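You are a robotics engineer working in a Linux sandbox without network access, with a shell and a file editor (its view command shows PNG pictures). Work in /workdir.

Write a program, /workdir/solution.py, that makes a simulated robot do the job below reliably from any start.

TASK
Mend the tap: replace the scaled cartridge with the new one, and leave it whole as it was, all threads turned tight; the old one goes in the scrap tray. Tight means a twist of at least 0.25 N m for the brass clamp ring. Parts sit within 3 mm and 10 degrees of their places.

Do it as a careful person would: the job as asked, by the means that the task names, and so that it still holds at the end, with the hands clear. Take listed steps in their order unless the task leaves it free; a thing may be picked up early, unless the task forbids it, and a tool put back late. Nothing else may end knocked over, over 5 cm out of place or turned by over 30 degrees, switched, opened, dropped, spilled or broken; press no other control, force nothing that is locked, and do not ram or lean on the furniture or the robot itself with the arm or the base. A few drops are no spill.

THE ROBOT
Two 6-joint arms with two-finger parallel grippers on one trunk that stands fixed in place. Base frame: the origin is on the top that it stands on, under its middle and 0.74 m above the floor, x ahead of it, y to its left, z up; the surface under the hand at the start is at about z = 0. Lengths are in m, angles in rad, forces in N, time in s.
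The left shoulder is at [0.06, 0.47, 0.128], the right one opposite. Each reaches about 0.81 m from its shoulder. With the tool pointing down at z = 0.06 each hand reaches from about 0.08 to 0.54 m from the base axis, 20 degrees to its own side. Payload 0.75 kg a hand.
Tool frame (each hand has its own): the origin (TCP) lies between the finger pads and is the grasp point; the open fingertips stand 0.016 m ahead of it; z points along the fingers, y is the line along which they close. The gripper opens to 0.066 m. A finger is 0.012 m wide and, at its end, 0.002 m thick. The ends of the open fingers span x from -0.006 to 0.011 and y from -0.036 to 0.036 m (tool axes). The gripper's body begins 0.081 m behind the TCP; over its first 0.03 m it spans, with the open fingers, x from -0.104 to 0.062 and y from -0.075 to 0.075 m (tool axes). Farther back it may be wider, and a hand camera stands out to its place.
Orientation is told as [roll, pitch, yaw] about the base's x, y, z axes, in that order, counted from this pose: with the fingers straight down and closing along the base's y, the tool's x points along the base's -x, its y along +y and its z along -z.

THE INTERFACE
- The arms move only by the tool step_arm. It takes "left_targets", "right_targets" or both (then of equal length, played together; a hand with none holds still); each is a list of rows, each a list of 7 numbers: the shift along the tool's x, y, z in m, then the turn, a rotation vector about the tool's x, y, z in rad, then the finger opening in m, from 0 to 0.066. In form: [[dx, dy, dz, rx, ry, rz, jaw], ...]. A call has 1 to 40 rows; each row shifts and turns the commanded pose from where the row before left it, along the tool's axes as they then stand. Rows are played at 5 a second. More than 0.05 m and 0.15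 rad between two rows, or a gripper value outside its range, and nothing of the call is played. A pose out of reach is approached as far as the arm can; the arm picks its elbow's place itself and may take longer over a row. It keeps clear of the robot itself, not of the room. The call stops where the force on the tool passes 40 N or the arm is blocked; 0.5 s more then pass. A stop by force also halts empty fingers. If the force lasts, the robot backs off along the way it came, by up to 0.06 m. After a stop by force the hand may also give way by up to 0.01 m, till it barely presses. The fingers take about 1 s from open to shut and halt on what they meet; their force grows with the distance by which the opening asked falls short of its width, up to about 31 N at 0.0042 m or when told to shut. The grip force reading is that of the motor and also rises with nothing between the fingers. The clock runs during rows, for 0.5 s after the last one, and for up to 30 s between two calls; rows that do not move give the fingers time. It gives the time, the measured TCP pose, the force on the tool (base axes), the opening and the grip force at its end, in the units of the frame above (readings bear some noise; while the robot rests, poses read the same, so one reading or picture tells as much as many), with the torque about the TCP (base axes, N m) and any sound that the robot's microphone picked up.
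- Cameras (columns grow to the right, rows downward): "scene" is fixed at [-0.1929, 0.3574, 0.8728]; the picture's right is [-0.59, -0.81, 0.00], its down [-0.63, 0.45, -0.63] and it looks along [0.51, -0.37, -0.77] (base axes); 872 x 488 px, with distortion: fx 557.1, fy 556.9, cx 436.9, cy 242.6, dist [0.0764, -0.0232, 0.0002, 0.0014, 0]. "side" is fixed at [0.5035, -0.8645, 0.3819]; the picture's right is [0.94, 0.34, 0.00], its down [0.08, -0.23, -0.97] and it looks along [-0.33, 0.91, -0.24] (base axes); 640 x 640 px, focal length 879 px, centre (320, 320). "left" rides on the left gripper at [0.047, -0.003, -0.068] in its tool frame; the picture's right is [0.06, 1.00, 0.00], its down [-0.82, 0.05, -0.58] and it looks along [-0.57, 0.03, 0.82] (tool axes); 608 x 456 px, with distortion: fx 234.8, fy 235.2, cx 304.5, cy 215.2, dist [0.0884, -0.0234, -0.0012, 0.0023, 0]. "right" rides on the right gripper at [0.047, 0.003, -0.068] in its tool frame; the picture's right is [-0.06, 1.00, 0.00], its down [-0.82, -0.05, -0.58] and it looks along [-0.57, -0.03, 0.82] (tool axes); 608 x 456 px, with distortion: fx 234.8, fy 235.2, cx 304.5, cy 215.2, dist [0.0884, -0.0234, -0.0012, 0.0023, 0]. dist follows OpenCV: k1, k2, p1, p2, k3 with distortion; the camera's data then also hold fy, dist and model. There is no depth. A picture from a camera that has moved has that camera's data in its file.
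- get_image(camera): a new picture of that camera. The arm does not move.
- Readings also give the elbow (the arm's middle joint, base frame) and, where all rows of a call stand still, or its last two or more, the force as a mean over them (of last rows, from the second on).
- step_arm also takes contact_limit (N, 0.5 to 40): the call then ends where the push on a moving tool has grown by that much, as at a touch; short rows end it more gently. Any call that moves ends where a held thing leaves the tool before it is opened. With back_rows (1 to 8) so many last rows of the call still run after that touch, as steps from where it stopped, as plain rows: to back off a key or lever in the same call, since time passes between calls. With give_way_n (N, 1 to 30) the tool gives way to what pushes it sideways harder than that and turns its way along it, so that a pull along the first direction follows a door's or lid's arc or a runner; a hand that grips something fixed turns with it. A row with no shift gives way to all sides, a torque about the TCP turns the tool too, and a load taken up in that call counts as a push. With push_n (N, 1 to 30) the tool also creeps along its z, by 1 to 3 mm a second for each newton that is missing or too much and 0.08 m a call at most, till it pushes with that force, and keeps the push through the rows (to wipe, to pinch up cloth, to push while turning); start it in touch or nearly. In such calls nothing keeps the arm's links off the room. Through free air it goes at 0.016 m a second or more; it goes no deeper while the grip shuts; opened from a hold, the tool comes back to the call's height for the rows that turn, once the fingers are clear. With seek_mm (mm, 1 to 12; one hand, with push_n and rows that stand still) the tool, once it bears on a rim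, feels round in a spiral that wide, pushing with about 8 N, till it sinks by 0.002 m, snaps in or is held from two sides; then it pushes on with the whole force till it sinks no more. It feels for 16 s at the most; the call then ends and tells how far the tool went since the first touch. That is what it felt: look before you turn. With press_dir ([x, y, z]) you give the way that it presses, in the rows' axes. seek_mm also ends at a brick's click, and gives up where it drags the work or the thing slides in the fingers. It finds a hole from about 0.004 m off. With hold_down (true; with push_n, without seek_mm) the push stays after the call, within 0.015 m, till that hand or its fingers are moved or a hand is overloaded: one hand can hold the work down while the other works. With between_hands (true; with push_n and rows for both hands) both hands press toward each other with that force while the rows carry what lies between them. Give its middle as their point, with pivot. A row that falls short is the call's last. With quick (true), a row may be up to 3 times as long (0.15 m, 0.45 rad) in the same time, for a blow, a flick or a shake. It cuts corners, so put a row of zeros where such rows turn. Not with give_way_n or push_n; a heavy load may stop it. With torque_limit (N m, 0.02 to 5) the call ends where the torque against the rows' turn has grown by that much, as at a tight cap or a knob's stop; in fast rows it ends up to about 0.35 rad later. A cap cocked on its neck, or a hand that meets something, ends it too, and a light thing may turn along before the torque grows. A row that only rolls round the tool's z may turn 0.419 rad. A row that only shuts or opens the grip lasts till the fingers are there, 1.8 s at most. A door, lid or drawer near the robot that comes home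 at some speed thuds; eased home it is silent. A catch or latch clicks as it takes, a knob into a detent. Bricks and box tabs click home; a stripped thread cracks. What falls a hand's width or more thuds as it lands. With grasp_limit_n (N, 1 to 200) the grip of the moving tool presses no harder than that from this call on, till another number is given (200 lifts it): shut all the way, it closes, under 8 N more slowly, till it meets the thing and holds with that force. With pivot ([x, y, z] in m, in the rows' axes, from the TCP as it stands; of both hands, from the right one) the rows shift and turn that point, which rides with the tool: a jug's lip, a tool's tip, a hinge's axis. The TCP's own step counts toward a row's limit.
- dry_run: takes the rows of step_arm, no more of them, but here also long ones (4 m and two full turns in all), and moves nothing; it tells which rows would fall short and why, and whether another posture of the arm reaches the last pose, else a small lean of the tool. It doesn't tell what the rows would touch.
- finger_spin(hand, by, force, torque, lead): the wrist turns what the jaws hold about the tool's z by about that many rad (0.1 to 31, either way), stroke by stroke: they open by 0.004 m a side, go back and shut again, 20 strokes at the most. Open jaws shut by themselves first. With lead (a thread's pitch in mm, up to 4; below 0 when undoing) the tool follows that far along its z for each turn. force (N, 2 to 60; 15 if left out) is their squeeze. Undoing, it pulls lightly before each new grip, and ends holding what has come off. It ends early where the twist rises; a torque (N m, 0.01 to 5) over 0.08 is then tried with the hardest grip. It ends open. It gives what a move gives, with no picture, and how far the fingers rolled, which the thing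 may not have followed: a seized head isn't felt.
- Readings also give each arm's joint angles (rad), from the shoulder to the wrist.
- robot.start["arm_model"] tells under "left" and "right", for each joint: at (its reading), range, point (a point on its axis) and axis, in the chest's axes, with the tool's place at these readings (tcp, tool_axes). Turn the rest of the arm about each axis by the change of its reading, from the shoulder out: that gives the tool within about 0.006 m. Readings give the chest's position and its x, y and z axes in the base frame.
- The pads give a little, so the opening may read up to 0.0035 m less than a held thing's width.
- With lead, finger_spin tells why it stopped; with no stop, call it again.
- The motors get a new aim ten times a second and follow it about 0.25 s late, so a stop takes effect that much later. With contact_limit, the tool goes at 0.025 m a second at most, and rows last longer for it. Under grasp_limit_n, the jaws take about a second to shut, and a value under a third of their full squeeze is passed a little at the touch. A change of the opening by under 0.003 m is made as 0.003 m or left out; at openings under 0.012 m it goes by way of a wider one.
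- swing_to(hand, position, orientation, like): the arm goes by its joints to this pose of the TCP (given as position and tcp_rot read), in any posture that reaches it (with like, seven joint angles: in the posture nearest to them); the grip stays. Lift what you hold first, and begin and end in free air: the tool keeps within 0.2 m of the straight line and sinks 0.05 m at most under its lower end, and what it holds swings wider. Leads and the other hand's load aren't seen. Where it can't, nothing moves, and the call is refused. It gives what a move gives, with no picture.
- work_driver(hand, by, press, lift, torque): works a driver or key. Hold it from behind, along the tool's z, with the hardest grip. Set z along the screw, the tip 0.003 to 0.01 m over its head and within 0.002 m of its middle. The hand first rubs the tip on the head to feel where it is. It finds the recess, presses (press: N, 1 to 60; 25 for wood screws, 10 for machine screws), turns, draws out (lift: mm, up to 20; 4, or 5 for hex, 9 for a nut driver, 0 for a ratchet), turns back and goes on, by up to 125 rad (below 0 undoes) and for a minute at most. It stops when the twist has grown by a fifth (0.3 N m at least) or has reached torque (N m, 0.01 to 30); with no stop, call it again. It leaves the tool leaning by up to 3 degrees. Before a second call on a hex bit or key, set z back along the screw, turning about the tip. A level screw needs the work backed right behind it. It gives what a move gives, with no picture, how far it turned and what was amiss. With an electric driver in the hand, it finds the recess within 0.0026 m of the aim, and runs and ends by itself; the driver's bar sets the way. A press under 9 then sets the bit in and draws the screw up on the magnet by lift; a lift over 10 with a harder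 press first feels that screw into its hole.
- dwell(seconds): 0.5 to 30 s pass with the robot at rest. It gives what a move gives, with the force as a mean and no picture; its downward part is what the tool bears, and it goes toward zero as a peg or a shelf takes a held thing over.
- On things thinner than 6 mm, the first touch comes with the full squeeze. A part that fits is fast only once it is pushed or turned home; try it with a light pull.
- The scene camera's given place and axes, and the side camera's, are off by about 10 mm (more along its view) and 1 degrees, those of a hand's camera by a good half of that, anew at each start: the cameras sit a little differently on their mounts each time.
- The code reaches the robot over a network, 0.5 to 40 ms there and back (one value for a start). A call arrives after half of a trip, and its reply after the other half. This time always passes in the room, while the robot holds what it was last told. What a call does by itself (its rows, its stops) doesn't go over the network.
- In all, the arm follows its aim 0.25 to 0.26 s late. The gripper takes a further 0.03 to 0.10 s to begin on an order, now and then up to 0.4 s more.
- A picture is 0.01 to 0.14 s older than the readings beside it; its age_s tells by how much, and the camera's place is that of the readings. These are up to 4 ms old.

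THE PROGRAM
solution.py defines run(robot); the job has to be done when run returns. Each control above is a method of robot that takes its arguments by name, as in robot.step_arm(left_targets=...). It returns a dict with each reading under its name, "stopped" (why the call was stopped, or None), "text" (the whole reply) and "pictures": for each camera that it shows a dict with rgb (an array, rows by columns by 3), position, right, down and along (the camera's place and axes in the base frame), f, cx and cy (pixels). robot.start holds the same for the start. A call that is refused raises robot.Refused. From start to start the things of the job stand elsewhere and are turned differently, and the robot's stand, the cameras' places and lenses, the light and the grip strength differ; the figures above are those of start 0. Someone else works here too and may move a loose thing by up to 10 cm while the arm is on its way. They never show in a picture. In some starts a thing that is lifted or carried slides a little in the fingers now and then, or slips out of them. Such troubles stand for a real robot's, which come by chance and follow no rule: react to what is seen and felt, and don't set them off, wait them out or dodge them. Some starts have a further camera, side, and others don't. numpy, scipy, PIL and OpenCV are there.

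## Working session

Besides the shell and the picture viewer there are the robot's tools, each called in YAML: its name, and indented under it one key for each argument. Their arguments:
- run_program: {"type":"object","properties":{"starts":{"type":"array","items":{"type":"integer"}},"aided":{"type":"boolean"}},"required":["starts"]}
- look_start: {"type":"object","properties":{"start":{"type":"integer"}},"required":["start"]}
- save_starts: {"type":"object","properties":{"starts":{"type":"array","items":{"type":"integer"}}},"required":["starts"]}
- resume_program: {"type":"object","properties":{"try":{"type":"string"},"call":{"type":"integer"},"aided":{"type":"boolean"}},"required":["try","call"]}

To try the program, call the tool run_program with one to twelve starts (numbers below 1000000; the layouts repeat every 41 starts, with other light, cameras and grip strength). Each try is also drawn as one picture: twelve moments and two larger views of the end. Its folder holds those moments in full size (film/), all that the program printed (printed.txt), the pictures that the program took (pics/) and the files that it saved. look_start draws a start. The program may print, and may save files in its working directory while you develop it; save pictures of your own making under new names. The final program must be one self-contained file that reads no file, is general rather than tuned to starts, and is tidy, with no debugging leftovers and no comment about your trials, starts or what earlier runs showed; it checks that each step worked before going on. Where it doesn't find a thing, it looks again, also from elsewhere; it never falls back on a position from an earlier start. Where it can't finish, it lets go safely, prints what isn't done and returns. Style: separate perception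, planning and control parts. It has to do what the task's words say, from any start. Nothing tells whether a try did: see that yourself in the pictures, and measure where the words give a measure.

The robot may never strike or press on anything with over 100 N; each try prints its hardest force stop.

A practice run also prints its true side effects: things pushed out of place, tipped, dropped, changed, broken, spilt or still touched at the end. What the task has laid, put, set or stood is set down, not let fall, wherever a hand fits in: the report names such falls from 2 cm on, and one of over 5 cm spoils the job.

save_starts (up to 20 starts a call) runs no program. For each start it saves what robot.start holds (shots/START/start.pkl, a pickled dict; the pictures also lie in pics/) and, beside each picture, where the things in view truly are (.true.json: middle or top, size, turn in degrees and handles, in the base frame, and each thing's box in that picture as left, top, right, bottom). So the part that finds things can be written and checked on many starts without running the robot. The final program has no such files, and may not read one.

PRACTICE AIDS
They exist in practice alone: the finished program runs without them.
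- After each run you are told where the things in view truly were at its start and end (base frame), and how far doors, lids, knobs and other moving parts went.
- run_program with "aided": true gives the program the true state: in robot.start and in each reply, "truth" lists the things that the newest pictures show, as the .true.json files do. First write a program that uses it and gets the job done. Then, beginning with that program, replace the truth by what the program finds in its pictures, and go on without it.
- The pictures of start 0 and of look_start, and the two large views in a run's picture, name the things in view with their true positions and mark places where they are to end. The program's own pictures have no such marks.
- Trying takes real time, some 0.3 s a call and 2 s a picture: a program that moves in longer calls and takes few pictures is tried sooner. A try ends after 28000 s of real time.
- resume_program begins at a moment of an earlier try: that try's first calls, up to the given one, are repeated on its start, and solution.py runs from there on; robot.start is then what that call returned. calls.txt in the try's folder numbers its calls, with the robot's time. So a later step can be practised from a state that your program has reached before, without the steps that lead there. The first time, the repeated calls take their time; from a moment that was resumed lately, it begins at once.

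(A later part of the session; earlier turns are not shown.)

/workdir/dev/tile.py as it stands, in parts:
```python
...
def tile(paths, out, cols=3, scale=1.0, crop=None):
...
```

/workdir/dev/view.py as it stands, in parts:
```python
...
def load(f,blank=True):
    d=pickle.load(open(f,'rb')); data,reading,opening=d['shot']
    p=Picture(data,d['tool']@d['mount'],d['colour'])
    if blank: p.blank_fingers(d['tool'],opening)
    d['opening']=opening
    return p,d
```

```bash
cd /workdir; cat src/4_planning.py; cat src/5_control.py; cat dev/devlib.py; cat dev/mk.py; cat dev/view.py; cat dev/dbg.py
```

```text
# ---------------------------------------------------------------------------------------------
# Planning
# ---------------------------------------------------------------------------------------------

ROW_TIME = 0.2
LEAST_BEND = 0.3                                  # of the elbow
JOINT_MARGIN = 6 * DEG


def in_reach(kinematics, pose, bend=LEAST_BEND):
    joints = kinematics.inverse(pose)
    low, high = kinematics.limits.T
    return joints[2] > bend and np.all((joints > low + JOINT_MARGIN) & (joints < high - JOINT_MARGIN))


def outward(kinematics, point):
    """The level direction from the shoulder to the point."""
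    return unit((point - kinematics.shoulder) * [1, 1, 0])


def hand_pose(kinematics, point, lean=0.0, roll=0.0, sideways=0.0, in_tool=(0, 0, 0)):
    """The tool's pose with a point of its own frame at the given point.

    The fingers point down, leaning away from the shoulder and sideways, and the wrist is rolled
    anticlockwise from its middle.
    """
    out = outward(kinematics, point)
    axes = (rotation(np.arctan2(out[1], out[0]) * Z) @ rotation(sideways * X) @ rotation(-lean * Y)
            @ rotation(roll * Z) @ HAND_DOWN[:3, :3])
    return frame(point - axes @ in_tool, axes)


def leaned_into_reach(kinematics, pose, point=None, bend=LEAST_BEND):
    """The pose, leaned outward about a point no more than the arm needs to reach it."""
    point = pose[:3, 3] if point is None else point
    axis = np.cross(outward(kinematics, point), Z)
    for lean in np.arange(0, 80, 2) * DEG:
        leaned = turn(axis * lean, point) @ pose
        if kinematics.inverse(leaned)[2] > bend:
            return leaned
    raise Trouble('a place is out of reach')


def path_between(kinematics, start, end, speed):
    """Joint angles, row by row, along a straight line; the wrist rolls within its range."""
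    first, last = (kinematics.forward(np.r_[joints[:5], 0]) for joints in (start, end))
    step = twist_of(inverse(first) @ last)
    count = int(max(norm(step[:3]) / (speed * ROW_TIME), (norm(step[3:]) + abs(end[5] - start[5])) / 0.11)) + 1
    even = np.arange(1, count + 1) / count
    shares = (even + even**2 * (3 - 2 * even)) / 2
    return [np.r_[kinematics.inverse(between(first, last, share))[:5], start[5] + share * (end[5] - start[5])]
            for share in shares]


def views_of_dots(kinematics, dots):
    """Poses from which the camera sees the lever's dots and the plate, with the wrist well varied."""
    for lean, sideways, roll in DEG * np.array([(0, 0, -120), (20, 0, -60), (10, 20, -20), (0, 0, 20), (10, -20, 60),
                                                (0, 0, 110), (20, 10, 150)]):
        pose = hand_pose(kinematics, dots, lean, roll, sideways, in_tool=MM * np.array([20, 0, 75]))
        yield leaned_into_reach(kinematics, pose, dots, bend=0.45)


# ---------------------------------------------------------------------------------------------
# Control
# ---------------------------------------------------------------------------------------------

Shot = namedtuple('Shot', 'data reading opening')


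class Arm:
    """One arm with its gripper and camera, steered by its true joint angles.

    A joint's true angle is its reading plus an offset. The command has to lead the reading by a
    bias, which bears the weight, and by a trail in the way the joint moves, which overcomes its
    friction. Both are learnt on the go.
    """
    STIFFNESS = np.array([43, 265, 227, 10, 37, 10.4])          # N m per rad
    TRAILS = DEG * np.array([0.13, 1.0, 0.45, 0.12, 0.3, 0.3])

    def __init__(self, robot, side):
        start = robot.start
        self.robot, self.side = robot, side
        self.kinematics = Kinematics(start['arm_model'][side], frame_of_axes(start['chest position'], start['chest axes']))
        self.offsets, self.biases, self.trails = np.zeros(6), np.zeros(6), self.TRAILS
        self.jaw, self.table_colour = OPEN, None
        self._read(start)
        camera = start['pictures'][side]
        self.mount = inverse(self.read_pose) @ frame_of_axes(
            camera['position'], [camera[key] for key in ('right', 'down', 'along')])
        self._command_anew()

    @property
    def joints(self):
        return self.reading + self.offsets

    @property
    def pose(self):
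        return self.kinematics.forward(self.joints)

    def shoot(self):
        return Shot(self.robot.get_image(camera=self.side)['pictures'][self.side], self.reading, self.opening)

    def picture(self, shot):
        tool = self.kinematics.forward(shot.reading + self.offsets)
        picture = Picture(shot.data, tool @ self.mount, self.table_colour)
        picture.blank_fingers(tool, shot.opening)
        return picture

    def look(self):
        return self.picture(self.shoot())

    def _read(self, reply):
        axes = Rotation.from_euler('xyz', reply[self.side + '_tcp_rot']).as_matrix()
        self.read_pose = frame(reply[self.side + '_position'], axes @ HAND_DOWN[:3, :3])
        self.reading = self.kinematics.inverse(self.read_pose)
        self.opening = reply[self.side + '_width']
        return reply

    def _command_anew(self):
        """Makes the commanded pose known again; rows only tell how it changes."""
        self.command = self.read_pose
        angles = Rotation.from_matrix((self.command @ HAND_DOWN)[:3, :3]).as_euler('xyz')
        with suppress(self.robot.Refused):
            self._read(self.robot.swing_to(hand=self.side, position=self.command[:3, 3].tolist(),
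                                           orientation=angles.tolist()))

    def _rows(self, start, poses):
        rows = []
        for pose in poses:
            step = twist_of(inverse(start) @ pose)
            only_rolls = norm(step[[0, 1, 3, 4]]) < 1e-9
            count = int(max(norm(step[:3]) / 0.049, norm(step[3:]) / (0.41 if only_rolls else 0.149))) + 1
            stages = [between(start, pose, k / count) for k in range(count + 1)]
            rows += [[*twist_of(inverse(a) @ b).round(9).tolist(), float(self.jaw)] for a, b in zip(stages, stages[1:])]
            start = pose
        return rows

    def _play(self, poses, **options):
        """Commands these poses, a row each, and tells whether all were played."""
        rows, self.command = self._rows(self.command, poses), poses[-1]
        for first in range(0, len(rows), 40):
            reply = self._read(self.robot.step_arm(**{self.side + '_targets': rows[first:first + 40]}, **options))
            if reply['stopped'] or 'out of reach' in reply['text']:
                self._command_anew()
                return False
        return True

    def _follow(self, path, force=np.zeros(3), slack=0.25 * MM):
        """Follows a path of true joint angles, pressing with a force on what it meets.

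        A joint with no more to do than the slack is left to its friction. Gives the way each
        joint was last driven, or None if the arm was stopped.
        """
        least = slack / np.maximum(norm(self.kinematics.levers(path[-1])), 0.08)
        idle = np.all(np.abs(np.array(path) - self.joints) < least, axis=0)
        here, senses, commands = self.joints, np.zeros(6), []
        for joints in path:
            joints = np.where(idle, self.joints, joints)
            moves = np.abs(joints - here) > 0.2 * least
            senses, here = np.where(moves, np.sign(joints - here), senses), np.where(moves, joints, here)
            load = self.kinematics.levers(joints) @ force / self.STIFFNESS
            commands.append(self.kinematics.forward(joints - self.offsets + self.biases + senses * self.trails + load))
        return senses if self._play(commands + commands[-1:]) else None

    def move(self, pose, speed=0.15, **options):
        """Goes straight to the pose through free air."""
        senses = self._follow(path_between(self.kinematics, self.joints, self.kinematics.inverse(pose), speed), **options)
        if senses is None:
            raise Trouble(f'the {self.side} arm was stopped on its way')
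        surprise = self.kinematics.inverse(self.command) - self.reading - self.biases - senses * self.trails
        surprise = np.clip(surprise * np.abs(senses), -DEG, DEG)
        self.biases = self.biases + 0.5 * surprise
        self.trails = np.clip(self.trails + 0.15 * senses * surprise, 0.3 * self.TRAILS, 2 * self.TRAILS)

    def settle(self, pose, speed=0.1, within=0.6 * MM, tries=6):
        """Goes to the pose through free air and corrects till it is there."""
        for _ in range(tries):
            self.move(pose, speed, slack=0.7 * within)
            miss = twist_of(inverse(pose) @ self.pose) * [1, 1, 0.5, 0.08, 0.08, 0.04]
            if norm(miss[:3]) < within and norm(miss[3:]) < within:
                return

    def press(self, pose, force=np.zeros(3), speed=0.03):
        """Goes toward the pose and ends up pressing with the force, if something is in the way."""
        self._follow(path_between(self.kinematics, self.joints, self.kinematics.inverse(pose), speed), force)

    def relax(self):
        """Stops pressing and leaves all joints to their friction."""
        self._follow([self.joints])

    def grip(self, opening, **options):
        self.jaw = opening
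        self._play([self.command] * 2, **options)

    def roll(self, angle, rise=0.0, step=0.4, **options):
        """Rolls the wrist alone, anticlockwise as seen from behind, while it draws back by the rise."""
        count = int(abs(angle) / step) + 1
        return self._play([self.command @ upright(-rise * share * Z, -angle * share)
                           for share in np.arange(1, count + 1) / count], **options)


import pickle, time, os
class Spy:
    """records calls; can replay an earlier log for the first n calls"""
    def __init__(s, robot, replay=None, n=0):
        s.robot = robot; s.Refused = robot.Refused; s.log = []; s.truth = {}; s.replay = []
        s.start = robot.start
        if replay:
            old = pickle.load(open(replay + '/log.pkl', 'rb')); s.start = old[0][2]; s.replay = old[1:n + 1]
        s.last = {}; s.keep('start', {}, s.start)
    def keep(s, name, args, r):
        s.log.append((name, args, r))
        if isinstance(r, dict):
            s.last.update(r)
            for t in r.get('truth') or []: s.truth[t['name']] = t
    def __getattr__(s, name):
        def call(**args):
            if s.replay:
                n, a, r = s.replay.pop(0); assert n == name, (n, name, len(s.log))
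            else:
                try: r = getattr(s.robot, name)(**args)
                except s.Refused as e: r = str(e)
            s.keep(name, args, r)
            if isinstance(r, str): say('REFUSED', name, r); raise s.Refused(r)
            if r.get('stopped') or 'out of reach' in r.get('text', '') and name != 'dry_run': say('STOP', name, r.get('stopped'), [l for l in r['text'].split('\n') if 'reach' in l])
            return r
        return call
    def save(s): pickle.dump(s.log, open('log.pkl', 'wb'))
SPY = [None]
def say(*a):
    with open('dev.txt', 'a') as f: print('#%d' % (len(SPY[0].log) - 1), *a, file=f)
def snap(name, im): cv2.imwrite('%03d_%s.png' % (len(SPY[0].log) - 1, name), im)
def true_tap(spy):
    t = spy.truth['spare basin tap']; a = np.radians(t['yaw'])
    return upright(np.r_[t['centre'][:2], 0] + rotation(a * Z) @ (0, 0.02, 0), a)
def tr(name):
    t = SPY[0].truth.get(name)
    return t and '%s %s yaw %s tilt %s z %s' % (name, t.get('centre'), t.get('yaw'), t.get('tilt'), t.get('foot_top_z'))
def run(robot):
    spy = SPY[0] = Spy(robot, *RESUME)
    try: experiment(spy)
    except Exception:
        import traceback; say(traceback.format_exc()); print(traceback.format_exc()[-600:])
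    finally: spy.save()
RESUME = ()
def quick_calib(spy, arm):
    tap = true_tap(spy); dots = transform(tap, (LEVER_SEAT + DOT_HEIGHT) * Z); shots = []
    for k, pose in enumerate(views_of_dots(arm.kinematics, dots)):
        if k == 0: arm.move(leaned_into_reach(arm.kinematics, raised(pose, 0.06)))
        arm.move(pose); shots.append(arm.shoot())
    arm.table_colour = find_table_colour([s.data for s in shots]); nominal = arm.mount
    arm.mount, score = find_mount([s.data for s in shots], nominal, arm.table_colour); S = []; sc = []
    for shot in shots:
        p = arm.picture(shot); f = sight_tap(p); sc.append(round(float(f.score), 2))
        if f.score > 0.5: S.append(sighting(shot.reading, p, f))
    arm.offsets, arm.mount, tap, n = calibrate(arm.kinematics, arm.mount, S, tap)
    say(arm.side, 'mount', round(score, 2), sc, 'offsets', np.degrees(arm.offsets).round(2), 'tap err', tws(inverse(true_tap(spy)) @ tap), n)
    return tap
def keep_pic(arm, name, **extra):
    shot = arm.shoot(); n = len(SPY[0].log) - 1
    pickle.dump(dict(shot=tuple(shot), tool=arm.pose, mount=arm.mount, colour=arm.table_colour, truth=dict(SPY[0].truth), **extra), open('%03d_%s.pkl' % (n, name), 'wb'))
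    return shot
#!/usr/bin/env python
"""mk.py [extra files]: solution.py = src/1..5 + given files (default src/6_task.py)"""
import sys,glob
extra=sys.argv[1:] or ['/workdir/src/6_task.py']
s=''.join(open(f).read() for f in sorted(glob.glob('/workdir/src/[1-5]_*.py'))+extra)
compile(s,'solution.py','exec'); open('/workdir/solution.py','w').write(s); print(len(s.split('\n')),'lines')
import glob,pickle,time,sys
sys.path.insert(0,'/workdir/dev')
for f in sorted(glob.glob('/workdir/src/[1234]_*.py'))+['/workdir/dev/dbg.py']: exec(compile(open(f).read(),f,'exec'))
from tile import tile
def load(f,blank=True):
    d=pickle.load(open(f,'rb')); data,reading,opening=d['shot']
    p=Picture(data,d['tool']@d['mount'],d['colour'])
    if blank: p.blank_fingers(d['tool'],opening)
    d['opening']=opening
    return p,d
np.set_printoptions(precision=4, suppress=True, linewidth=200)
def overlay(picture, items, zoom=None, size=480, tracer=None):
    """items: (shape, pose, colour); returns BGR image"""
    im = np.clip(picture.colours * 190, 0, 255).astype(np.uint8)[..., ::-1].copy()
    im[picture.free == 0] = im[picture.free == 0] * 0.8 + np.array([25, 0, 0])
    allp = []
    for shape, pose, col in items:
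        tr = finger_outline if isinstance(shape, float) else outline_of
        o = tr(shape, transform(inverse(pose), picture.eye)); allp.append((picture.project(transform(pose, o.points)), col))
    x0 = y0 = 0; k = 1
    if zoom:
        P = allp[-1][0]; P = P[(P[:, 0] > 0) & (P[:, 0] < 608) & (P[:, 1] > 0) & (P[:, 1] < 456)] if zoom is True else np.array(zoom)
        if len(P) == 0: P = np.array([[0, 0], [607, 455]])
        c = (P.min(0) + P.max(0)) / 2; r = max(np.ptp(P, axis=0).max() / 2 + 14, 30); k = size / (2 * r); x0, y0 = c - r
        im = cv2.warpAffine(im, np.array([[k, 0, -k * x0], [0, k, -k * y0]]), (size, size), flags=cv2.INTER_CUBIC)
    for P, col in allp:
        for u in (P - [x0, y0]) * k:
            if np.abs(u).max() < 5000: cv2.circle(im, tuple(np.int32(np.round(u * 8))), 9, col, -1, cv2.LINE_AA, 3)
    return im
def fmt(T):
    return '[%s mm, lean %s, yaw %.1f]' % ((T[:3, 3] * 1000).round(1), np.degrees(np.arcsin(T[:2, 2])).round(1), np.degrees(yaw_of(T)))
def tws(T):
    v = twist_of(T); return '%s mm %s deg' % ((v[:3] * 1000).round(1), np.degrees(v[3:]).round(2))
```

```bash
cd /workdir; cat dev/f1.py; cat dev/f2.py; cat dev/f3.py; cat dev/c1.py; cat dev/tile.py; cat dev/calls.py dev/brief.py
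```

```text
def vantage(arm):
    sign = np.sign(arm.kinematics.shoulder[1])
    for (x, y), rolls in (((0.24, 0.40), (110, 0, -110)), ((0.24, 0.17), (-110, 0, 110))):
        for roll in rolls:
            yield leaned_into_reach(arm.kinematics, hand_pose(arm.kinematics, np.array([x, sign * y, 0.32]), roll=roll * DEG))
def rest(arm):
    sign = np.sign(arm.kinematics.shoulder[1])
    arm.move(hand_pose(arm.kinematics, np.array([0.27, sign * 0.45, 0.32])))
def calib(spy, arm, tap=None):
    t0 = time.time()
    shots = []
    for pose in vantage(arm):
        arm.move(pose); shots.append(arm.shoot())
    arm.table_colour = find_table_colour([s.data for s in shots]); nominal = arm.mount
    arm.mount, score = find_mount([s.data for s in shots], nominal, arm.table_colour)
    fits = [sight_tap(arm.picture(s)) for s in shots]
    say(arm.side, 'mount', tws(inverse(nominal) @ arm.mount), round(score, 2), 'survey', [round(float(f.score), 2) for f in fits])
    fit = best_of(fits)
    dots = transform(fit.pose, (LEVER_SEAT + DOT_HEIGHT) * Z); tap = upright(dots * [1, 1, 0], yaw_of(fit.pose))
    S = []; sc = []; mount = arm.mount
    for k, pose in enumerate(views_of_dots(arm.kinematics, dots)):
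        if k == 0: arm.move(leaned_into_reach(arm.kinematics, raised(pose, 0.04)))
        arm.move(pose); shot = arm.shoot(); shots.append(shot); p = arm.picture(shot); f = sight_tap(p); sc.append(round(float(f.score), 2))
        snap('cal', overlay(p, [(WHOLE_TAP, f.pose, (0, 255, 0))]))
        if f.score > 0.5: S.append(sighting(shot.reading, p, f))
    arm.offsets, arm.mount, tap, n = calibrate(arm.kinematics, mount, S, tap)
    say(sc, 'offsets', np.degrees(arm.offsets).round(2), 'tap err', tws(inverse(true_tap(spy)) @ tap), n, '%.0fs' % (time.time() - t0))
    return tap, shots
def experiment(spy):
    L, R = Arm(spy, 'left'), Arm(spy, 'right')
    rest(R); tl, _ = calib(spy, L)
    rng = np.random.default_rng(0)
    for k in range(8):
        P = hand_pose(L.kinematics, tl[:3, 3] + (0, 0, 0.21) + rng.normal(size=3) * [0.01, 0.01, 0.01], roll=rng.normal())
        P = leaned_into_reach(L.kinematics, P); n = len(spy.log); L.settle(P); a = tws(inverse(P) @ L.pose); n = len(spy.log) - n
        P = raised(P, -0.015); L.settle(P, 0.03, tries=1)
        say('settle', n, a, '| down', tws(inverse(P) @ L.pose), np.degrees(L.trails[:, 1]).round(2))
    L.move(leaned_into_reach(L.kinematics, raised(L.pose, 0.05))); rest(L); t2, _ = calib(spy, R); R.move(leaned_into_reach(R.kinematics, raised(R.pose, 0.05))); rest(R)

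def experiment(spy):
    side = 'left' if true_tap(spy)[1, 3] > 0 else 'right'; sg = 1 if side == 'left' else -1
    A, B = Arm(spy, side), Arm(spy, 'left' if sg < 0 else 'right'); K = A.kinematics
    B.move(hand_pose(B.kinematics, np.array([0.27, -sg * 0.45, 0.32])))
    tap = quick_calib(spy, A); T = [tap]
    def at(z, yaw=0, x=0):
        return T[0] @ upright(z * Z, yaw * DEG) @ HAND_DOWN @ frame((-x, 0, 0))
    def best_yaw(opts): return min(opts, key=lambda y: abs(K.inverse(at(0.15, y))[5]))
    def st(tag, ref):
        d = A.pose @ inverse(ref); p = T[0][:3, :3].T @ (A.pose[:3, 3] - ref[:3, 3])
        say('  %-12s' % tag, (p * 1000).round(1), np.degrees(T[0][:3, :3].T @ rotation_vector(d[:3, :3])).round(1), 'w', A.opening, 'Fz', spy.last[side + '_ft_force'][2])
    def retap():
        new = true_tap(spy); d = new @ inverse(TT[0]); 
        if norm(twist_of(inverse(TT[0]) @ new)[:2]) > 0.0016 or abs(yaw_of(d)) > 0.02:
            say('TAP MOVED', tws(inverse(TT[0]) @ new)); T[0] = T[0] @ inverse(TT[0]) @ new; TT[0] = new
    TT = [true_tap(spy)]
    def pull(name, G, clear):
        for F in (0, 3, 6, 9, 12, 16, 20, 25):
            A.press(raised(G, A.pose[2, 3] - G[2, 3] + 0.002), F * Z); st('pull %d' % F, G)
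            if A.pose[2, 3] - G[2, 3] > 0.006: break
        keep_pic(A, 'pulled', tap=T[0]); say('   ', tr(name), '|', tr('spare basin tap'))
        A.press(raised(G, clear)); A.settle(raised(G, clear)); keep_pic(A, 'lifted', tap=T[0]); say('   ', tr(name), '|', tr('spare basin tap')); retap()
    def insert(name, G, depth, off=(0, 0, 0), tilt=(0, 0, 0)):
        G2 = frame(T[0][:3, :3] @ np.multiply(off, MM)) @ turn(T[0][:3, :3] @ np.multiply(tilt, DEG), G[:3, 3] - 0.03 * Z) @ G
        A.settle(raised(G2, depth + 0.004)); st('over %s%s' % (off, tilt), G)
        A.press(raised(G2, depth - 0.004)); st('in', G)
        F = 0
        for k in range(10):
            h = A.pose[2, 3] - G[2, 3]
            A.press(raised(G2, max(h - 0.005, -0.002)), -F * Z); st('in F%d' % F, G)
            if h - (A.pose[2, 3] - G[2, 3]) < 0.0012:
                F += 6
                if F > 18 or (h < 0.001 and F > 6): break
        A.relax(); keep_pic(A, 'inserted', tap=T[0]); say('   ', tr(name))
    def take(name, G):
        say(name); A.settle(raised(G, 0.05)); keep_pic(A, 'above', tap=T[0]); A.settle(G); st('at', G); keep_pic(A, 'at', tap=T[0]); A.relax(); A.grip(0); st('gripped', G); keep_pic(A, 'gripped', tap=T[0])
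    def park(G, xy, drop):
        A.move(leaned_into_reach(K, raised(G, 0.23 - G[2, 3]))); P = hand_pose(K, np.array([xy[0], sg * xy[1], G[2, 3] - drop]))
        A.move(raised(P, 0.21 - P[2, 3])); A.move(raised(P, 0.02)); A.press(raised(P, -0.002)); A.relax(); keep_pic(A, 'down'); A.grip(OPEN); A.move(raised(P, 0.05)); keep_pic(A, 'parked'); A.move(raised(P, 0.21 - P[2, 3]))
    y = best_yaw((90, -90)); G = at(0.158, y, 0.002); take('chrome lever', G); G = A.pose; pull('chrome lever', G, 0.03)
    for off in ((0, 0, 0), (1.5, 0, 0)):
        insert('chrome lever', G, 0.014, off); pull('chrome lever', G, 0.03)
    park(G, (0.10, 0.20), 0.138)
    y = best_yaw((0, 90, 180, -90)); G = at(0.122, y, 0.002); take('chrome dome', G); G = A.pose; pull('chrome dome', G, 0.065)
    for off in ((0, 0, 0), (2, 0, 0)):
        insert('chrome dome', G, 0.028, off); pull('chrome dome', G, 0.065)
    park(G, (0.30, 0.52), 0.098)
    c = T[0][:3, 3] + 0.122 * Z
    G = hand_pose(K, c, roll=-162 * DEG); take('brass clamp ring', G)
    def lag(): return np.degrees(K.inverse(A.command) - A.reading)[5].round(2)
    for k in range(6): A.roll(2 * DEG); say('  undo', lag(), spy.last[side + '_moment'][2])
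    A.roll(312 * DEG, 0.0013); st('stroke', A.pose); keep_pic(A, 'ring'); say('   ', tr('brass clamp ring'), '|', tr('spare basin tap'))
    for k in range(3):
        A.grip(0.060); A.roll(-324 * DEG); A.settle(hand_pose(K, c + 0.0013 * (k + 1) * Z, roll=-162 * DEG)); A.relax(); A.grip(0)
        A.roll(324 * DEG, 0.0013); st('stroke', hand_pose(K, c, roll=162 * DEG)); keep_pic(A, 'ring'); say('   ', tr('brass clamp ring'), '|', tr('spare basin tap'))
    G = A.pose; pull('brass clamp ring', G, 0.06)
    # thread it on again
    A.settle(raised(G, 0.008)); A.press(raised(G, -0.002)); A.press(raised(G, A.pose[2, 3] - G[2, 3] - 0.001), -4 * Z); st('on', G); done = False
    for k in range(5):
        for j in range(4):
            A.roll(-81 * DEG, -0.00034, step=0.1, torque_limit=0.25); say('  do up', k, j, 'z %.1f' % ((A.pose[2, 3] - 0.122) * 1000), lag(), spy.last[side + '_moment'][2], np.degrees(A.reading[5]).round(1))
            if spy.last['stopped']: done = True; break
        keep_pic(A, 'ring'); say('   ', tr('brass clamp ring'), '|', tr('spare basin tap'))
        if done: break
        A.relax(); A.grip(0.060); A.roll(324 * DEG); A.settle(hand_pose(K, c + 0.0013 * (3 - k) * Z, roll=162 * DEG)); A.relax(); A.grip(0); A.press(raised(A.pose, -0.001), -3 * Z)
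    for k in range(8): A.roll(-1.5 * DEG); say('  tighten', lag(), spy.last[side + '_moment'][2], np.degrees(A.reading[5]).round(1))
    keep_pic(A, 'ring'); say('   ', tr('brass clamp ring'), '|', tr('spare basin tap')); A.relax(); A.grip(OPEN)

def experiment(spy):
    side = 'left' if true_tap(spy)[1, 3] > 0 else 'right'; sg = 1 if side == 'left' else -1
    A, B = Arm(spy, side), Arm(spy, 'left' if sg < 0 else 'right'); K = A.kinematics
    B.move(hand_pose(B.kinematics, np.array([0.27, -sg * 0.45, 0.32])))
    tap = quick_calib(spy, A); T = [tap]
    def at(z, yaw=0, x=0):
        return T[0] @ upright(z * Z, yaw * DEG) @ HAND_DOWN @ frame((-x, 0, 0))
    def best_yaw(opts): return min(opts, key=lambda y: abs(K.inverse(at(0.15, y))[5]))
    def st(tag, ref):
        d = A.pose @ inverse(ref); p = T[0][:3, :3].T @ (A.pose[:3, 3] - ref[:3, 3])
        say('  %-12s' % tag, (p * 1000).round(1), np.degrees(T[0][:3, :3].T @ rotation_vector(d[:3, :3])).round(1), 'w', A.opening, 'Fz', spy.last[side + '_ft_force'][2])
    def retap():
        new = true_tap(spy); d = new @ inverse(TT[0]); 
        if norm(twist_of(inverse(TT[0]) @ new)[:2]) > 0.0016 or abs(yaw_of(d)) > 0.02:
            say('TAP MOVED', tws(inverse(TT[0]) @ new)); T[0] = T[0] @ inverse(TT[0]) @ new; TT[0] = new
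    TT = [true_tap(spy)]
    def pull(name, G, clear):
        for F in (0, 3, 6, 9, 12, 16, 20, 25):
            A.press(raised(G, A.pose[2, 3] - G[2, 3] + 0.002), F * Z); st('pull %d' % F, G)
            if A.pose[2, 3] - G[2, 3] > 0.006: break
        keep_pic(A, 'pulled', tap=T[0]); say('   ', tr(name), '|', tr('spare basin tap'))
        A.press(raised(G, clear)); A.settle(raised(G, clear)); keep_pic(A, 'lifted', tap=T[0]); say('   ', tr(name), '|', tr('spare basin tap')); retap()
    def insert(name, G, depth, off=(0, 0, 0), tilt=(0, 0, 0)):
        G2 = frame(T[0][:3, :3] @ np.multiply(off, MM)) @ turn(T[0][:3, :3] @ np.multiply(tilt, DEG), G[:3, 3] - 0.03 * Z) @ G
        A.settle(raised(G2, depth + 0.004)); st('over %s%s' % (off, tilt), G)
        A.press(raised(G2, depth - 0.004)); st('in', G)
        F = 0
        for k in range(10):
            h = A.pose[2, 3] - G[2, 3]
            A.press(raised(G2, max(h - 0.005, -0.002)), -F * Z); st('in F%d' % F, G)
            if h - (A.pose[2, 3] - G[2, 3]) < 0.0012:
                F += 6
                if F > 18 or (h < 0.001 and F > 6): break
        A.relax(); keep_pic(A, 'inserted', tap=T[0]); say('   ', tr(name))
    def take(name, G):
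        say(name); A.settle(raised(G, 0.05)); keep_pic(A, 'above', tap=T[0]); A.settle(G); st('at', G); keep_pic(A, 'at', tap=T[0]); A.relax(); A.grip(0); st('gripped', G); keep_pic(A, 'gripped', tap=T[0])
    def park(G, xy, drop):
        A.move(leaned_into_reach(K, raised(G, 0.23 - G[2, 3]))); P = hand_pose(K, np.array([xy[0], sg * xy[1], G[2, 3] - drop]))
        A.move(raised(P, 0.21 - P[2, 3])); A.move(raised(P, 0.02)); A.press(raised(P, -0.002)); A.relax(); keep_pic(A, 'down'); A.grip(OPEN); A.move(raised(P, 0.05)); keep_pic(A, 'parked'); A.move(raised(P, 0.21 - P[2, 3]))
    y = best_yaw((90, -90)); G = at(0.158, y, 0.002); take('chrome lever', G); G = A.pose; pull('chrome lever', G, 0.03)
    park(G, (0.10, 0.20), 0.138)
    y = best_yaw((0, 90, 180, -90)); G = at(0.122, y, 0.002); take('chrome dome', G); G = A.pose; pull('chrome dome', G, 0.065)
    park(G, (0.30, 0.52), 0.098)
    c = T[0][:3, 3] + 0.122 * Z
    G = hand_pose(K, c, roll=-162 * DEG); take('brass clamp ring', G)
    A.roll(324 * DEG, 0.0013)
    for k in range(3):
        A.grip(0.060); A.roll(-324 * DEG); A.settle(hand_pose(K, c + 0.0013 * (k + 1) * Z, roll=-162 * DEG)); A.relax(); A.grip(0)
        A.roll(324 * DEG, 0.0013)
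    G = A.pose; pull('brass clamp ring', G, 0.06); park(G, (0.22, 0.55), 0.105)
    y = best_yaw((0, 180)); G = at(0.129, y, 0.002); A.move(leaned_into_reach(K, raised(G, 0.09))); take('scaled cartridge', G); G = A.pose; pull('scaled cartridge', G, 0.04)
    def insert2(off, tilt):
        G2 = frame(T[0][:3, :3] @ np.multiply(off, MM)) @ turn(T[0][:3, :3] @ np.multiply(tilt, DEG), G[:3, 3] - 0.045 * Z) @ G
        A.settle(raised(G2, 0.029)); st('over %s%s' % (off, tilt), G)
        F = 0
        for k in range(20):
            h = A.pose[2, 3] - G[2, 3]
            A.press(raised(G2, max(h - 0.003, -0.002)), -F * Z); st('in F%d' % F, G)
            if h - (A.pose[2, 3] - G[2, 3]) < 0.0008:
                F += 4
                if F > (8 if h > 0.003 else 24) or (h < 0.0005 and F > 4): break
        A.relax(); keep_pic(A, 'inserted', tap=T[0]); say('   ', tr('scaled cartridge'))
        return h < 0.003
    for off, tilt in (((0, 0, 0), (0, 0, 0)), ((0, 1, 0), (0, 0, 0)), ((0, 0, 0), (1.5, 0, 0)), ((0, 0, 0), (0, 0, 5)), ((0, 0, 0), (0, 1.5, 0)), ((1, 0, 0), (0, 0, 0)), ((0, -2, 0), (0, 0, 0)), ((0, 0, 0), (0, 0, -10)), ((-2, 0, 0), (0, 0, 0))):
        if insert2(off, tilt):
            A.grip(0.05); A.settle(at(0.129, y, 0.002)); A.relax(); A.grip(0); G = A.pose
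        pull('scaled cartridge', G, 0.04)
    A.move(raised(G, 0.07)); keep_pic(A, 'neck', tap=T[0])
    for yy in (60, 120): A.move(at(0.2, y + yy * (1 if K.inverse(at(0.2, y + 120))[5]**2 < K.inverse(at(0.2, y - 120))[5]**2 else -1))); keep_pic(A, 'neck', tap=T[0])
exec(open('/workdir/dev/view.py').read())
def first(run,name,k=0): return sorted(glob.glob(f'/workdir/runs/{run}/*_{name}.pkl'))[k]
LEVER=[turned([(21,0),(21,21),(19,24.4)],creases=True), Solid(MM*np.array([(sx*w,y,z) for sx in(-1,1) for w,y,zs in((13,-17,(12,21)),(11,-100,(17,24))) for z in zs])), *DOTS]
DOME=[turned([(29,0),(29,22),(27.5,28),(24,33.5),(19,37),(16,38)]), disc(16,38.1)]
RING=[turned([(25,0),(25,24)],creases=True),disc(12.5,24.1)]
CART=[turned([(17.5,0),(17.5,38)],creases=True),turned([(11.5,38),(11.5,48)],creases=True),block((-4.5,4.5),(-4.5,4.5),(48,68),creases=True),block((17,20.5),(-3.75,3.75),(20,38),creases=True)]
NECK=[turned([(22.5,98),(22.5,110)],creases=True),disc(18,110.1)]
G=(0,255,0); ims=[]
def tapfix(p,T):
    return locate([p],[PLATE,*TAP_BODY,turned([(32,98),(32,165)],traced=False),block((-15,15),(-102,0),(151,162),traced=False)],T,prior(T,(2,2,.2),(.1,.1,1.5))).pose
def show(f,items,size=420):
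    p,d=load(f); T=d['tap']; ims.append(overlay(p,[(s,raised(T,z*MM),G) for s,z in items],True,size))
show(first('015_start14','at',0),[(LEVER,138)]); show(first('016_start16','at',0),[(LEVER,138)])
show(first('015_start14','above',1),[(DOME,98)]); show(first('015_start36','at',1),[(DOME,98)])
show(first('015_start14','at',2),[(CART[1:3],84),(RING,101)]); show(first('016_start25','above',3),[(NECK,0),(CART,84)]); show(first('016_start25','at',3),[(NECK,0),(CART,84)])
p,d=load(first('016_start25','neck',2)); T=d['tap']; ims.append(overlay(p,[(NECK,T,G),(CART,upright(d['tool'][:3,3]+d['tool'][:3,2]*.045+d['tool'][:3,0]*.002,np.radians(39)),G)],True,420))
tile(ims,'/workdir/pics/t.png',4)
import sys, cv2, numpy as np, os
def tile(paths, out, cols=3, scale=1.0, crop=None):
    ims=[]
    for p in paths:
        im=cv2.imread(p) if isinstance(p,str) else p
        if crop: im=im[crop[1]:crop[3],crop[0]:crop[2]]
        if scale!=1: im=cv2.resize(im,None,fx=scale,fy=scale,interpolation=cv2.INTER_CUBIC if scale>1 else cv2.INTER_AREA)
        im=im.copy()
        if isinstance(p,str): cv2.putText(im,os.path.basename(p)[:-4],(2,15),0,0.5,(0,0,255),1)
        ims.append(im)
    H=max(i.shape[0] for i in ims); W=max(i.shape[1] for i in ims)
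    ims=[cv2.copyMakeBorder(i,0,H-i.shape[0],0,W-i.shape[1],0) for i in ims]
    cols=min(cols,len(ims))
    while len(ims)%cols: ims.append(np.zeros_like(ims[0]))
    cv2.imwrite(out,np.vstack([np.hstack(ims[i:i+cols]) for i in range(0,len(ims),cols)]))
if __name__=='__main__':
    import argparse
    a=argparse.ArgumentParser(); a.add_argument('f',nargs='+'); a.add_argument('-c',type=int,default=3); a.add_argument('-s',type=float,default=1); a.add_argument('-o',default='/workdir/pics/t.png'); a.add_argument('-k',type=int,nargs=4)
    a=a.parse_args(); tile(a.f,a.o,a.c,a.s,a.k)
import pickle,sys
d,side=sys.argv[1],sys.argv[2]
L=pickle.load(open(f'/workdir/runs/{d}/log.pkl','rb'))
for rg in sys.argv[3:]:
  a0,b0=map(int,rg.split('-'))
  for i in range(a0,min(b0+1,len(L))):
    n,a,r=L[i]
    if isinstance(r,str): print(i,n,r[:100]); continue
    if n in('get_image','dry_run'):
        print(i,n,[(t['name'][:12],t.get('centre'),t.get('tilt'),t.get('yaw')) for t in r.get('truth',[]) if t['name'].split()[-1] in ('ring','lever','dome','cartridge')][:int(__import__('os').environ.get('NT',4))]); continue
    print(i,n[:4],len(a.get(side+'_targets',[])),'t',r['time'],r[side+'_position'],'w',r[side+'_width'],'g',r[side+'_finger_force'],'F',r[side+'_ft_force'],'Mz',r[side+'_moment'][2],r.get('heard',''),(r.get('stopped') or '')[:70])
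import sys,re
for d in sys.argv[1:]:
  out='== '+d
  for l in open(f'/workdir/runs/{d}/dev.txt'):
    m=re.match(r'#\d+\s+(pull \d+|in F\d+|in|on|over.*\)|gripped|stroke)[^\[]*\[\s*(\S+)\s+(\S+)\s+(\S+?)\s*\].* w (\S+)',l)
    if m:
        k=m.group(1)
        if k.startswith('over'): out+='\n   '+k.replace(' ','')+f' {m.group(2)},{m.group(3)}:'
        elif k in('gripped','stroke'): out+=f' {k} {m.group(2)},{m.group(3)} w{m.group(5)}'
        else: out+=f' {k.replace("pull ","P").replace("in ","")}={float(m.group(4)):.0f}' if abs(float(m.group(4)))>3 else f' {k.replace("pull ","P").replace("in ","")}={m.group(4)}'
    elif re.match(r'#\d+ (chrome|brass|TAP|scaled|STOP|Trace)',l): out+='\n'+l.strip()[:150]
    elif 'tilt' in l:
        t=re.findall(r'tilt (\d+)',l)
        if any(x not in '01' for x in t): out+=f' [tilt {",".join(t)}]'
        if 'spare' in l and 'z [0.0, 0.11]' not in l: out+=' TAPUP'+l[-16:-1]
  print(out)
```

View /workdir/start0/pics/000_scene.png

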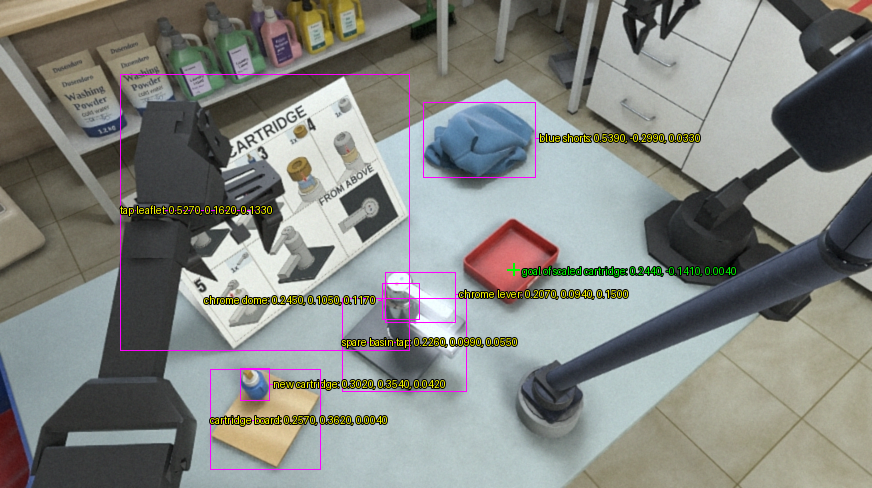

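```bash
cd /workdir; cat shots/0/pics/*scene.true.json | python -c "
import json,sys
d=json.load(sys.stdin)
for t in (d if isinstance(d,list) else d.get('things',d)): print(t)
"; ls runs/015_start0 | head -70; du -sh runs; df -h /workdir | tail -1
```

```text
{'name': 'spare basin tap', 'centre': [0.226, 0.099, 0.055], 'size': [0.16, 0.19, 0.11], 'yaw': -75.0, 'tilt': 0, 'foot_top_z': [0.0, 0.11], 'box': [342, 298, 466, 391]}
{'name': 'new cartridge', 'centre': [0.302, 0.354, 0.042], 'size': [0.038, 0.035, 0.068], 'yaw': -153.0, 'tilt': 0, 'foot_top_z': [0.008, 0.076], 'box': [240, 368, 269, 400]}
{'name': 'chrome dome', 'centre': [0.245, 0.105, 0.117], 'size': [0.058, 0.058, 0.038], 'yaw': -75.0, 'tilt': 0, 'foot_top_z': [0.098, 0.136], 'box': [382, 283, 419, 319]}
{'name': 'chrome lever', 'centre': [0.207, 0.094, 0.15], 'size': [0.042, 0.121, 0.024], 'yaw': -75.0, 'tilt': 0, 'foot_top_z': [0.138, 0.162], 'box': [385, 272, 455, 322]}
{'name': 'scrap', 'top': [0.244, -0.141, 0.004], 'size': [0.144, 0.114], 'yaw': -81.0}
{'name': 'cartridge board', 'centre': [0.257, 0.362, 0.004], 'size': [0.12, 0.12, 0.008], 'yaw': -61.0, 'tilt': 0, 'foot_top_z': [0.0, 0.008], 'box': [210, 369, 320, 469]}
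{'name': 'tap leaflet', 'centre': [0.527, 0.162, 0.133], 'size': [0.42, 0.193, 0.265], 'yaw': -81.0, 'tilt': 0, 'foot_top_z': [0.0, 0.265], 'box': [120, 74, 409, 350]}
{'name': 'blue shorts', 'centre': [0.539, -0.299, 0.033], 'corners': [[0.446, -0.225, 0.034], [0.501, -0.449, 0.002], [0.62, -0.423, 0.003], [0.593, -0.194, 0.001]], 'top_z': 0.115, 'own_corners': [[0.493, -0.289, 0.001], [0.502, -0.419, 0.001], [0.607, -0.417, 0.006], [0.632, -0.269, 0.002]], 'lies_open': 0.18, 'neck': [0.559, -0.375, 0.001], 'box': [423, 102, 535, 177]}
025_above.pkl
029_at.pkl
032_gripped.pkl
037_pulled.pkl
042_lifted.pkl
057_inserted.pkl
061_pulled.pkl
066_lifted.pkl
076_inserted.pkl
080_pulled.pkl
084_lifted.pkl
090_down.pkl
093_parked.pkl
100_above.pkl
107_at.pkl
110_gripped.pkl
114_pulled.pkl
122_lifted.pkl
139_inserted.pkl
143_pulled.pkl
146_lifted.pkl
160_inserted.pkl
164_pulled.pkl
168_lifted.pkl
174_down.pkl
177_parked.pkl
183_above.pkl
186_at.pkl
189_gripped.pkl
197_ring.pkl
207_ring.pkl
214_ring.pkl
223_ring.pkl
227_pulled.pkl
232_lifted.pkl
241_ring.pkl
254_ring.pkl
271_ring.pkl
286_ring.pkl
306_ring.pkl
327_ring.pkl
calls.txt
dev.txt
film
film.png
log.pkl
pics
printed.txt
solution.py
1.8G	runs
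/dev/vda        252G  3.8G   78G   5% /
```

```bash
cd /workdir; cat > dev/c2.py <<'E'
exec(open('/workdir/dev/view.py').read())
import sys
ims=[]
for f in sys.argv[2:]:
    p,d=load(f,False); im=np.ascontiguousarray(d['shot'][0]['rgb'][...,::-1]); cv2.putText(im,f.split('/',1)[1][-32:-4],(2,15),0,0.5,(0,0,255),1); ims.append(im)
tile(ims,'/workdir/pics/t.png',int(sys.argv[1]))
E
python dev/c2.py 3 runs/015_start0/{025_above,032_gripped,042_lifted,093_parked,100_above,110_gripped,122_lifted,177_parked,232_lifted}.pkl
```

```text
(no output)
```

View /workdir/pics/t.png

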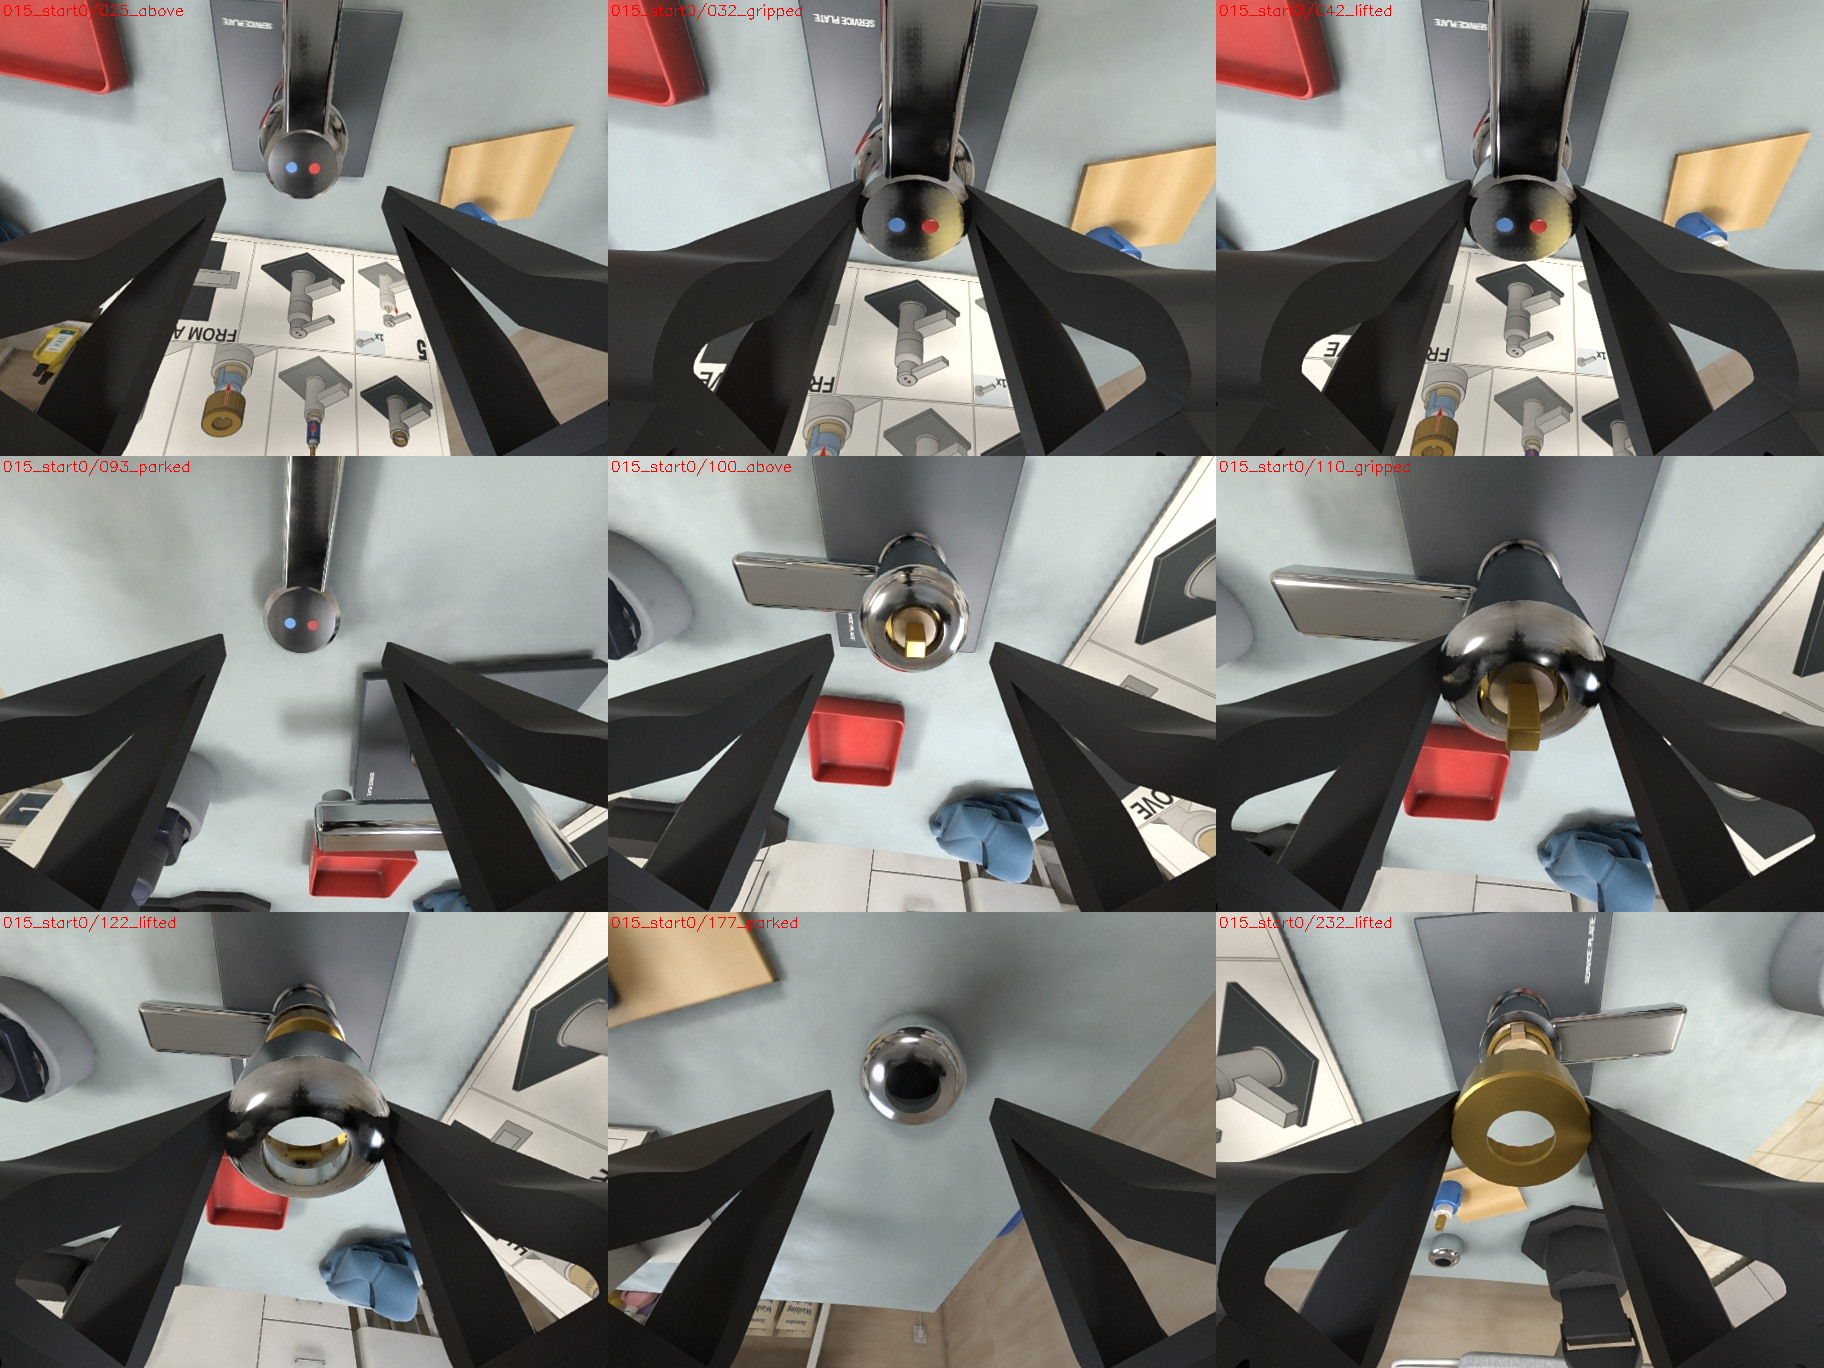

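```bash
cd /workdir; for r in runs/01[567]_*; do echo $r $(ls $r | grep pkl | grep -v log | sed 's/.pkl//' | tr '\n' ' ') | cut -c1-700; done | head -20
cat > dev/c3.py <<'E'
exec(open('/workdir/dev/view.py').read())
import sys
ims=[]
for f in sys.argv[6:]:
    p,d=load(f,False); x,y,r,k=map(int,sys.argv[2:6]); im=d['shot'][0]['rgb'][...,::-1][max(y-r,0):y+r,x-r:x+r]; im=cv2.resize(im,None,fx=k,fy=k,interpolation=cv2.INTER_CUBIC); cv2.putText(im,f.split('/',1)[1][-32:-4],(2,15),0,0.5,(0,0,255),1); ims.append(im)
tile(ims,'/workdir/pics/t.png',int(sys.argv[1]))
E
python dev/c3.py 3 305 185 105 3 runs/015_start0/{107_at,122_lifted,177_parked}.pkl $(ls runs/015_start14/*lifted.pkl | sed -n '1p;4p') $(ls runs/016_start25/*lifted.pkl | sed -n '4p')
```

```text
runs/015_start0 025_above 029_at 032_gripped 037_pulled 042_lifted 057_inserted 061_pulled 066_lifted 076_inserted 080_pulled 084_lifted 090_down 093_parked 100_above 107_at 110_gripped 114_pulled 122_lifted 139_inserted 143_pulled 146_lifted 160_inserted 164_pulled 168_lifted 174_down 177_parked 183_above 186_at 189_gripped 197_ring 207_ring 214_ring 223_ring 227_pulled 232_lifted 241_ring 254_ring 271_ring 286_ring 306_ring 327_ring
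runs/015_start14 020_above 027_at 030_gripped 035_pulled 043_lifted 056_inserted 061_pulled 064_lifted 074_inserted 077_pulled 080_lifted 086_down 089_parked 097_above 104_at 107_gripped 110_pulled 116_lifted 132_inserted 135_pulled 138_lifted 152_inserted 155_pulled 159_lifted 165_down 168_parked 176_above 183_at 186_gripped 194_ring 202_ring 213_ring 220_ring 223_pulled 231_lifted 244_ring 261_ring 275_ring 293_ring 315_ring 335_ring
runs/015_start36 023_above 027_at 030_gripped 034_pulled 042_lifted 056_inserted 061_pulled 064_lifted 075_inserted 078_pulled 086_lifted 092_down 095_parked 102_above 108_at 111_gripped 114_pulled 119_lifted 136_inserted 140_pulled 144_lifted 162_inserted 167_pulled 171_lifted 177_down 180_parked 188_above 191_at 194_gripped 202_ring 211_ring 220_ring 227_ring 231_pulled 235_lifted 246_ring 261_ring 278_ring 294_ring 316_ring 334_ring
runs/015_start9 024_above 026_at 029_gripped 033_pulled 040_lifted 052_inserted 057_pulled 061_lifted 073_inserted 078_pulled 086_lifted 092_down 095_parked 103_above 110_at 113_gripped 116_pulled 119_lifted 132_inserted 138_pulled 145_lifted 155_inserted 157_pulled 165_lifted 171_down 174_parked 182_above 187_at 190_gripped 198_ring 210_ring 220_ring 230_ring 234_pulled 242_lifted 250_ring 264_ring 281_ring 299_ring 321_ring 340_ring
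runs/016_start16 022_above 026_at 029_gripped 033_pulled 041_lifted 047_down 050_parked 058_above
runs/016_start25 023_above 026_at 029_gripped 033_pulled 041_lifted 047_down 050_parked 058_above 062_at 065_gripped 068_pulled 073_lifted 079_down 082_parked 090_above 094_at 097_gripped 124_pulled 129_lifted 136_down 139_parked 148_above 152_at 155_gripped 161_pulled 164_lifted 182_inserted 192_pulled 196_lifted 213_inserted 223_pulled 226_lifted 251_inserted 264_pulled 268_lifted 286_inserted 291_pulled 295_lifted 314_inserted 325_pulled 333_lifted 350_inserted 359_pulled 362_lifted 379_inserted 389_pulled 393_lifted 407_inserted 409_pulled 413_lifted 434_inserted 446_pulled 449_lifted 451_neck 453_neck 455_neck
runs/016_start40 024_above 031_at 034_gripped 039_pulled 043_lifted 049_down 052_parked 060_above 067_at 070_gripped 073_pulled 081_lifted 087_down 090_parked 098_above 101_at 104_gripped 137_pulled 142_lifted 149_down 152_parked 159_above 165_at 168_gripped 172_pulled
runs/017_start16 034_slip 082_slip
runs/017_start41 064_slip
runs/017_start43 034_slip
runs/017_start45 068_slip 149_slip
runs/017_start51 068_slip
runs/017_start60 034_slip
runs/017_start68 034_slip
runs/017_start69 036_slip
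runs/017_start74 066_slip
runs/017_start80
```

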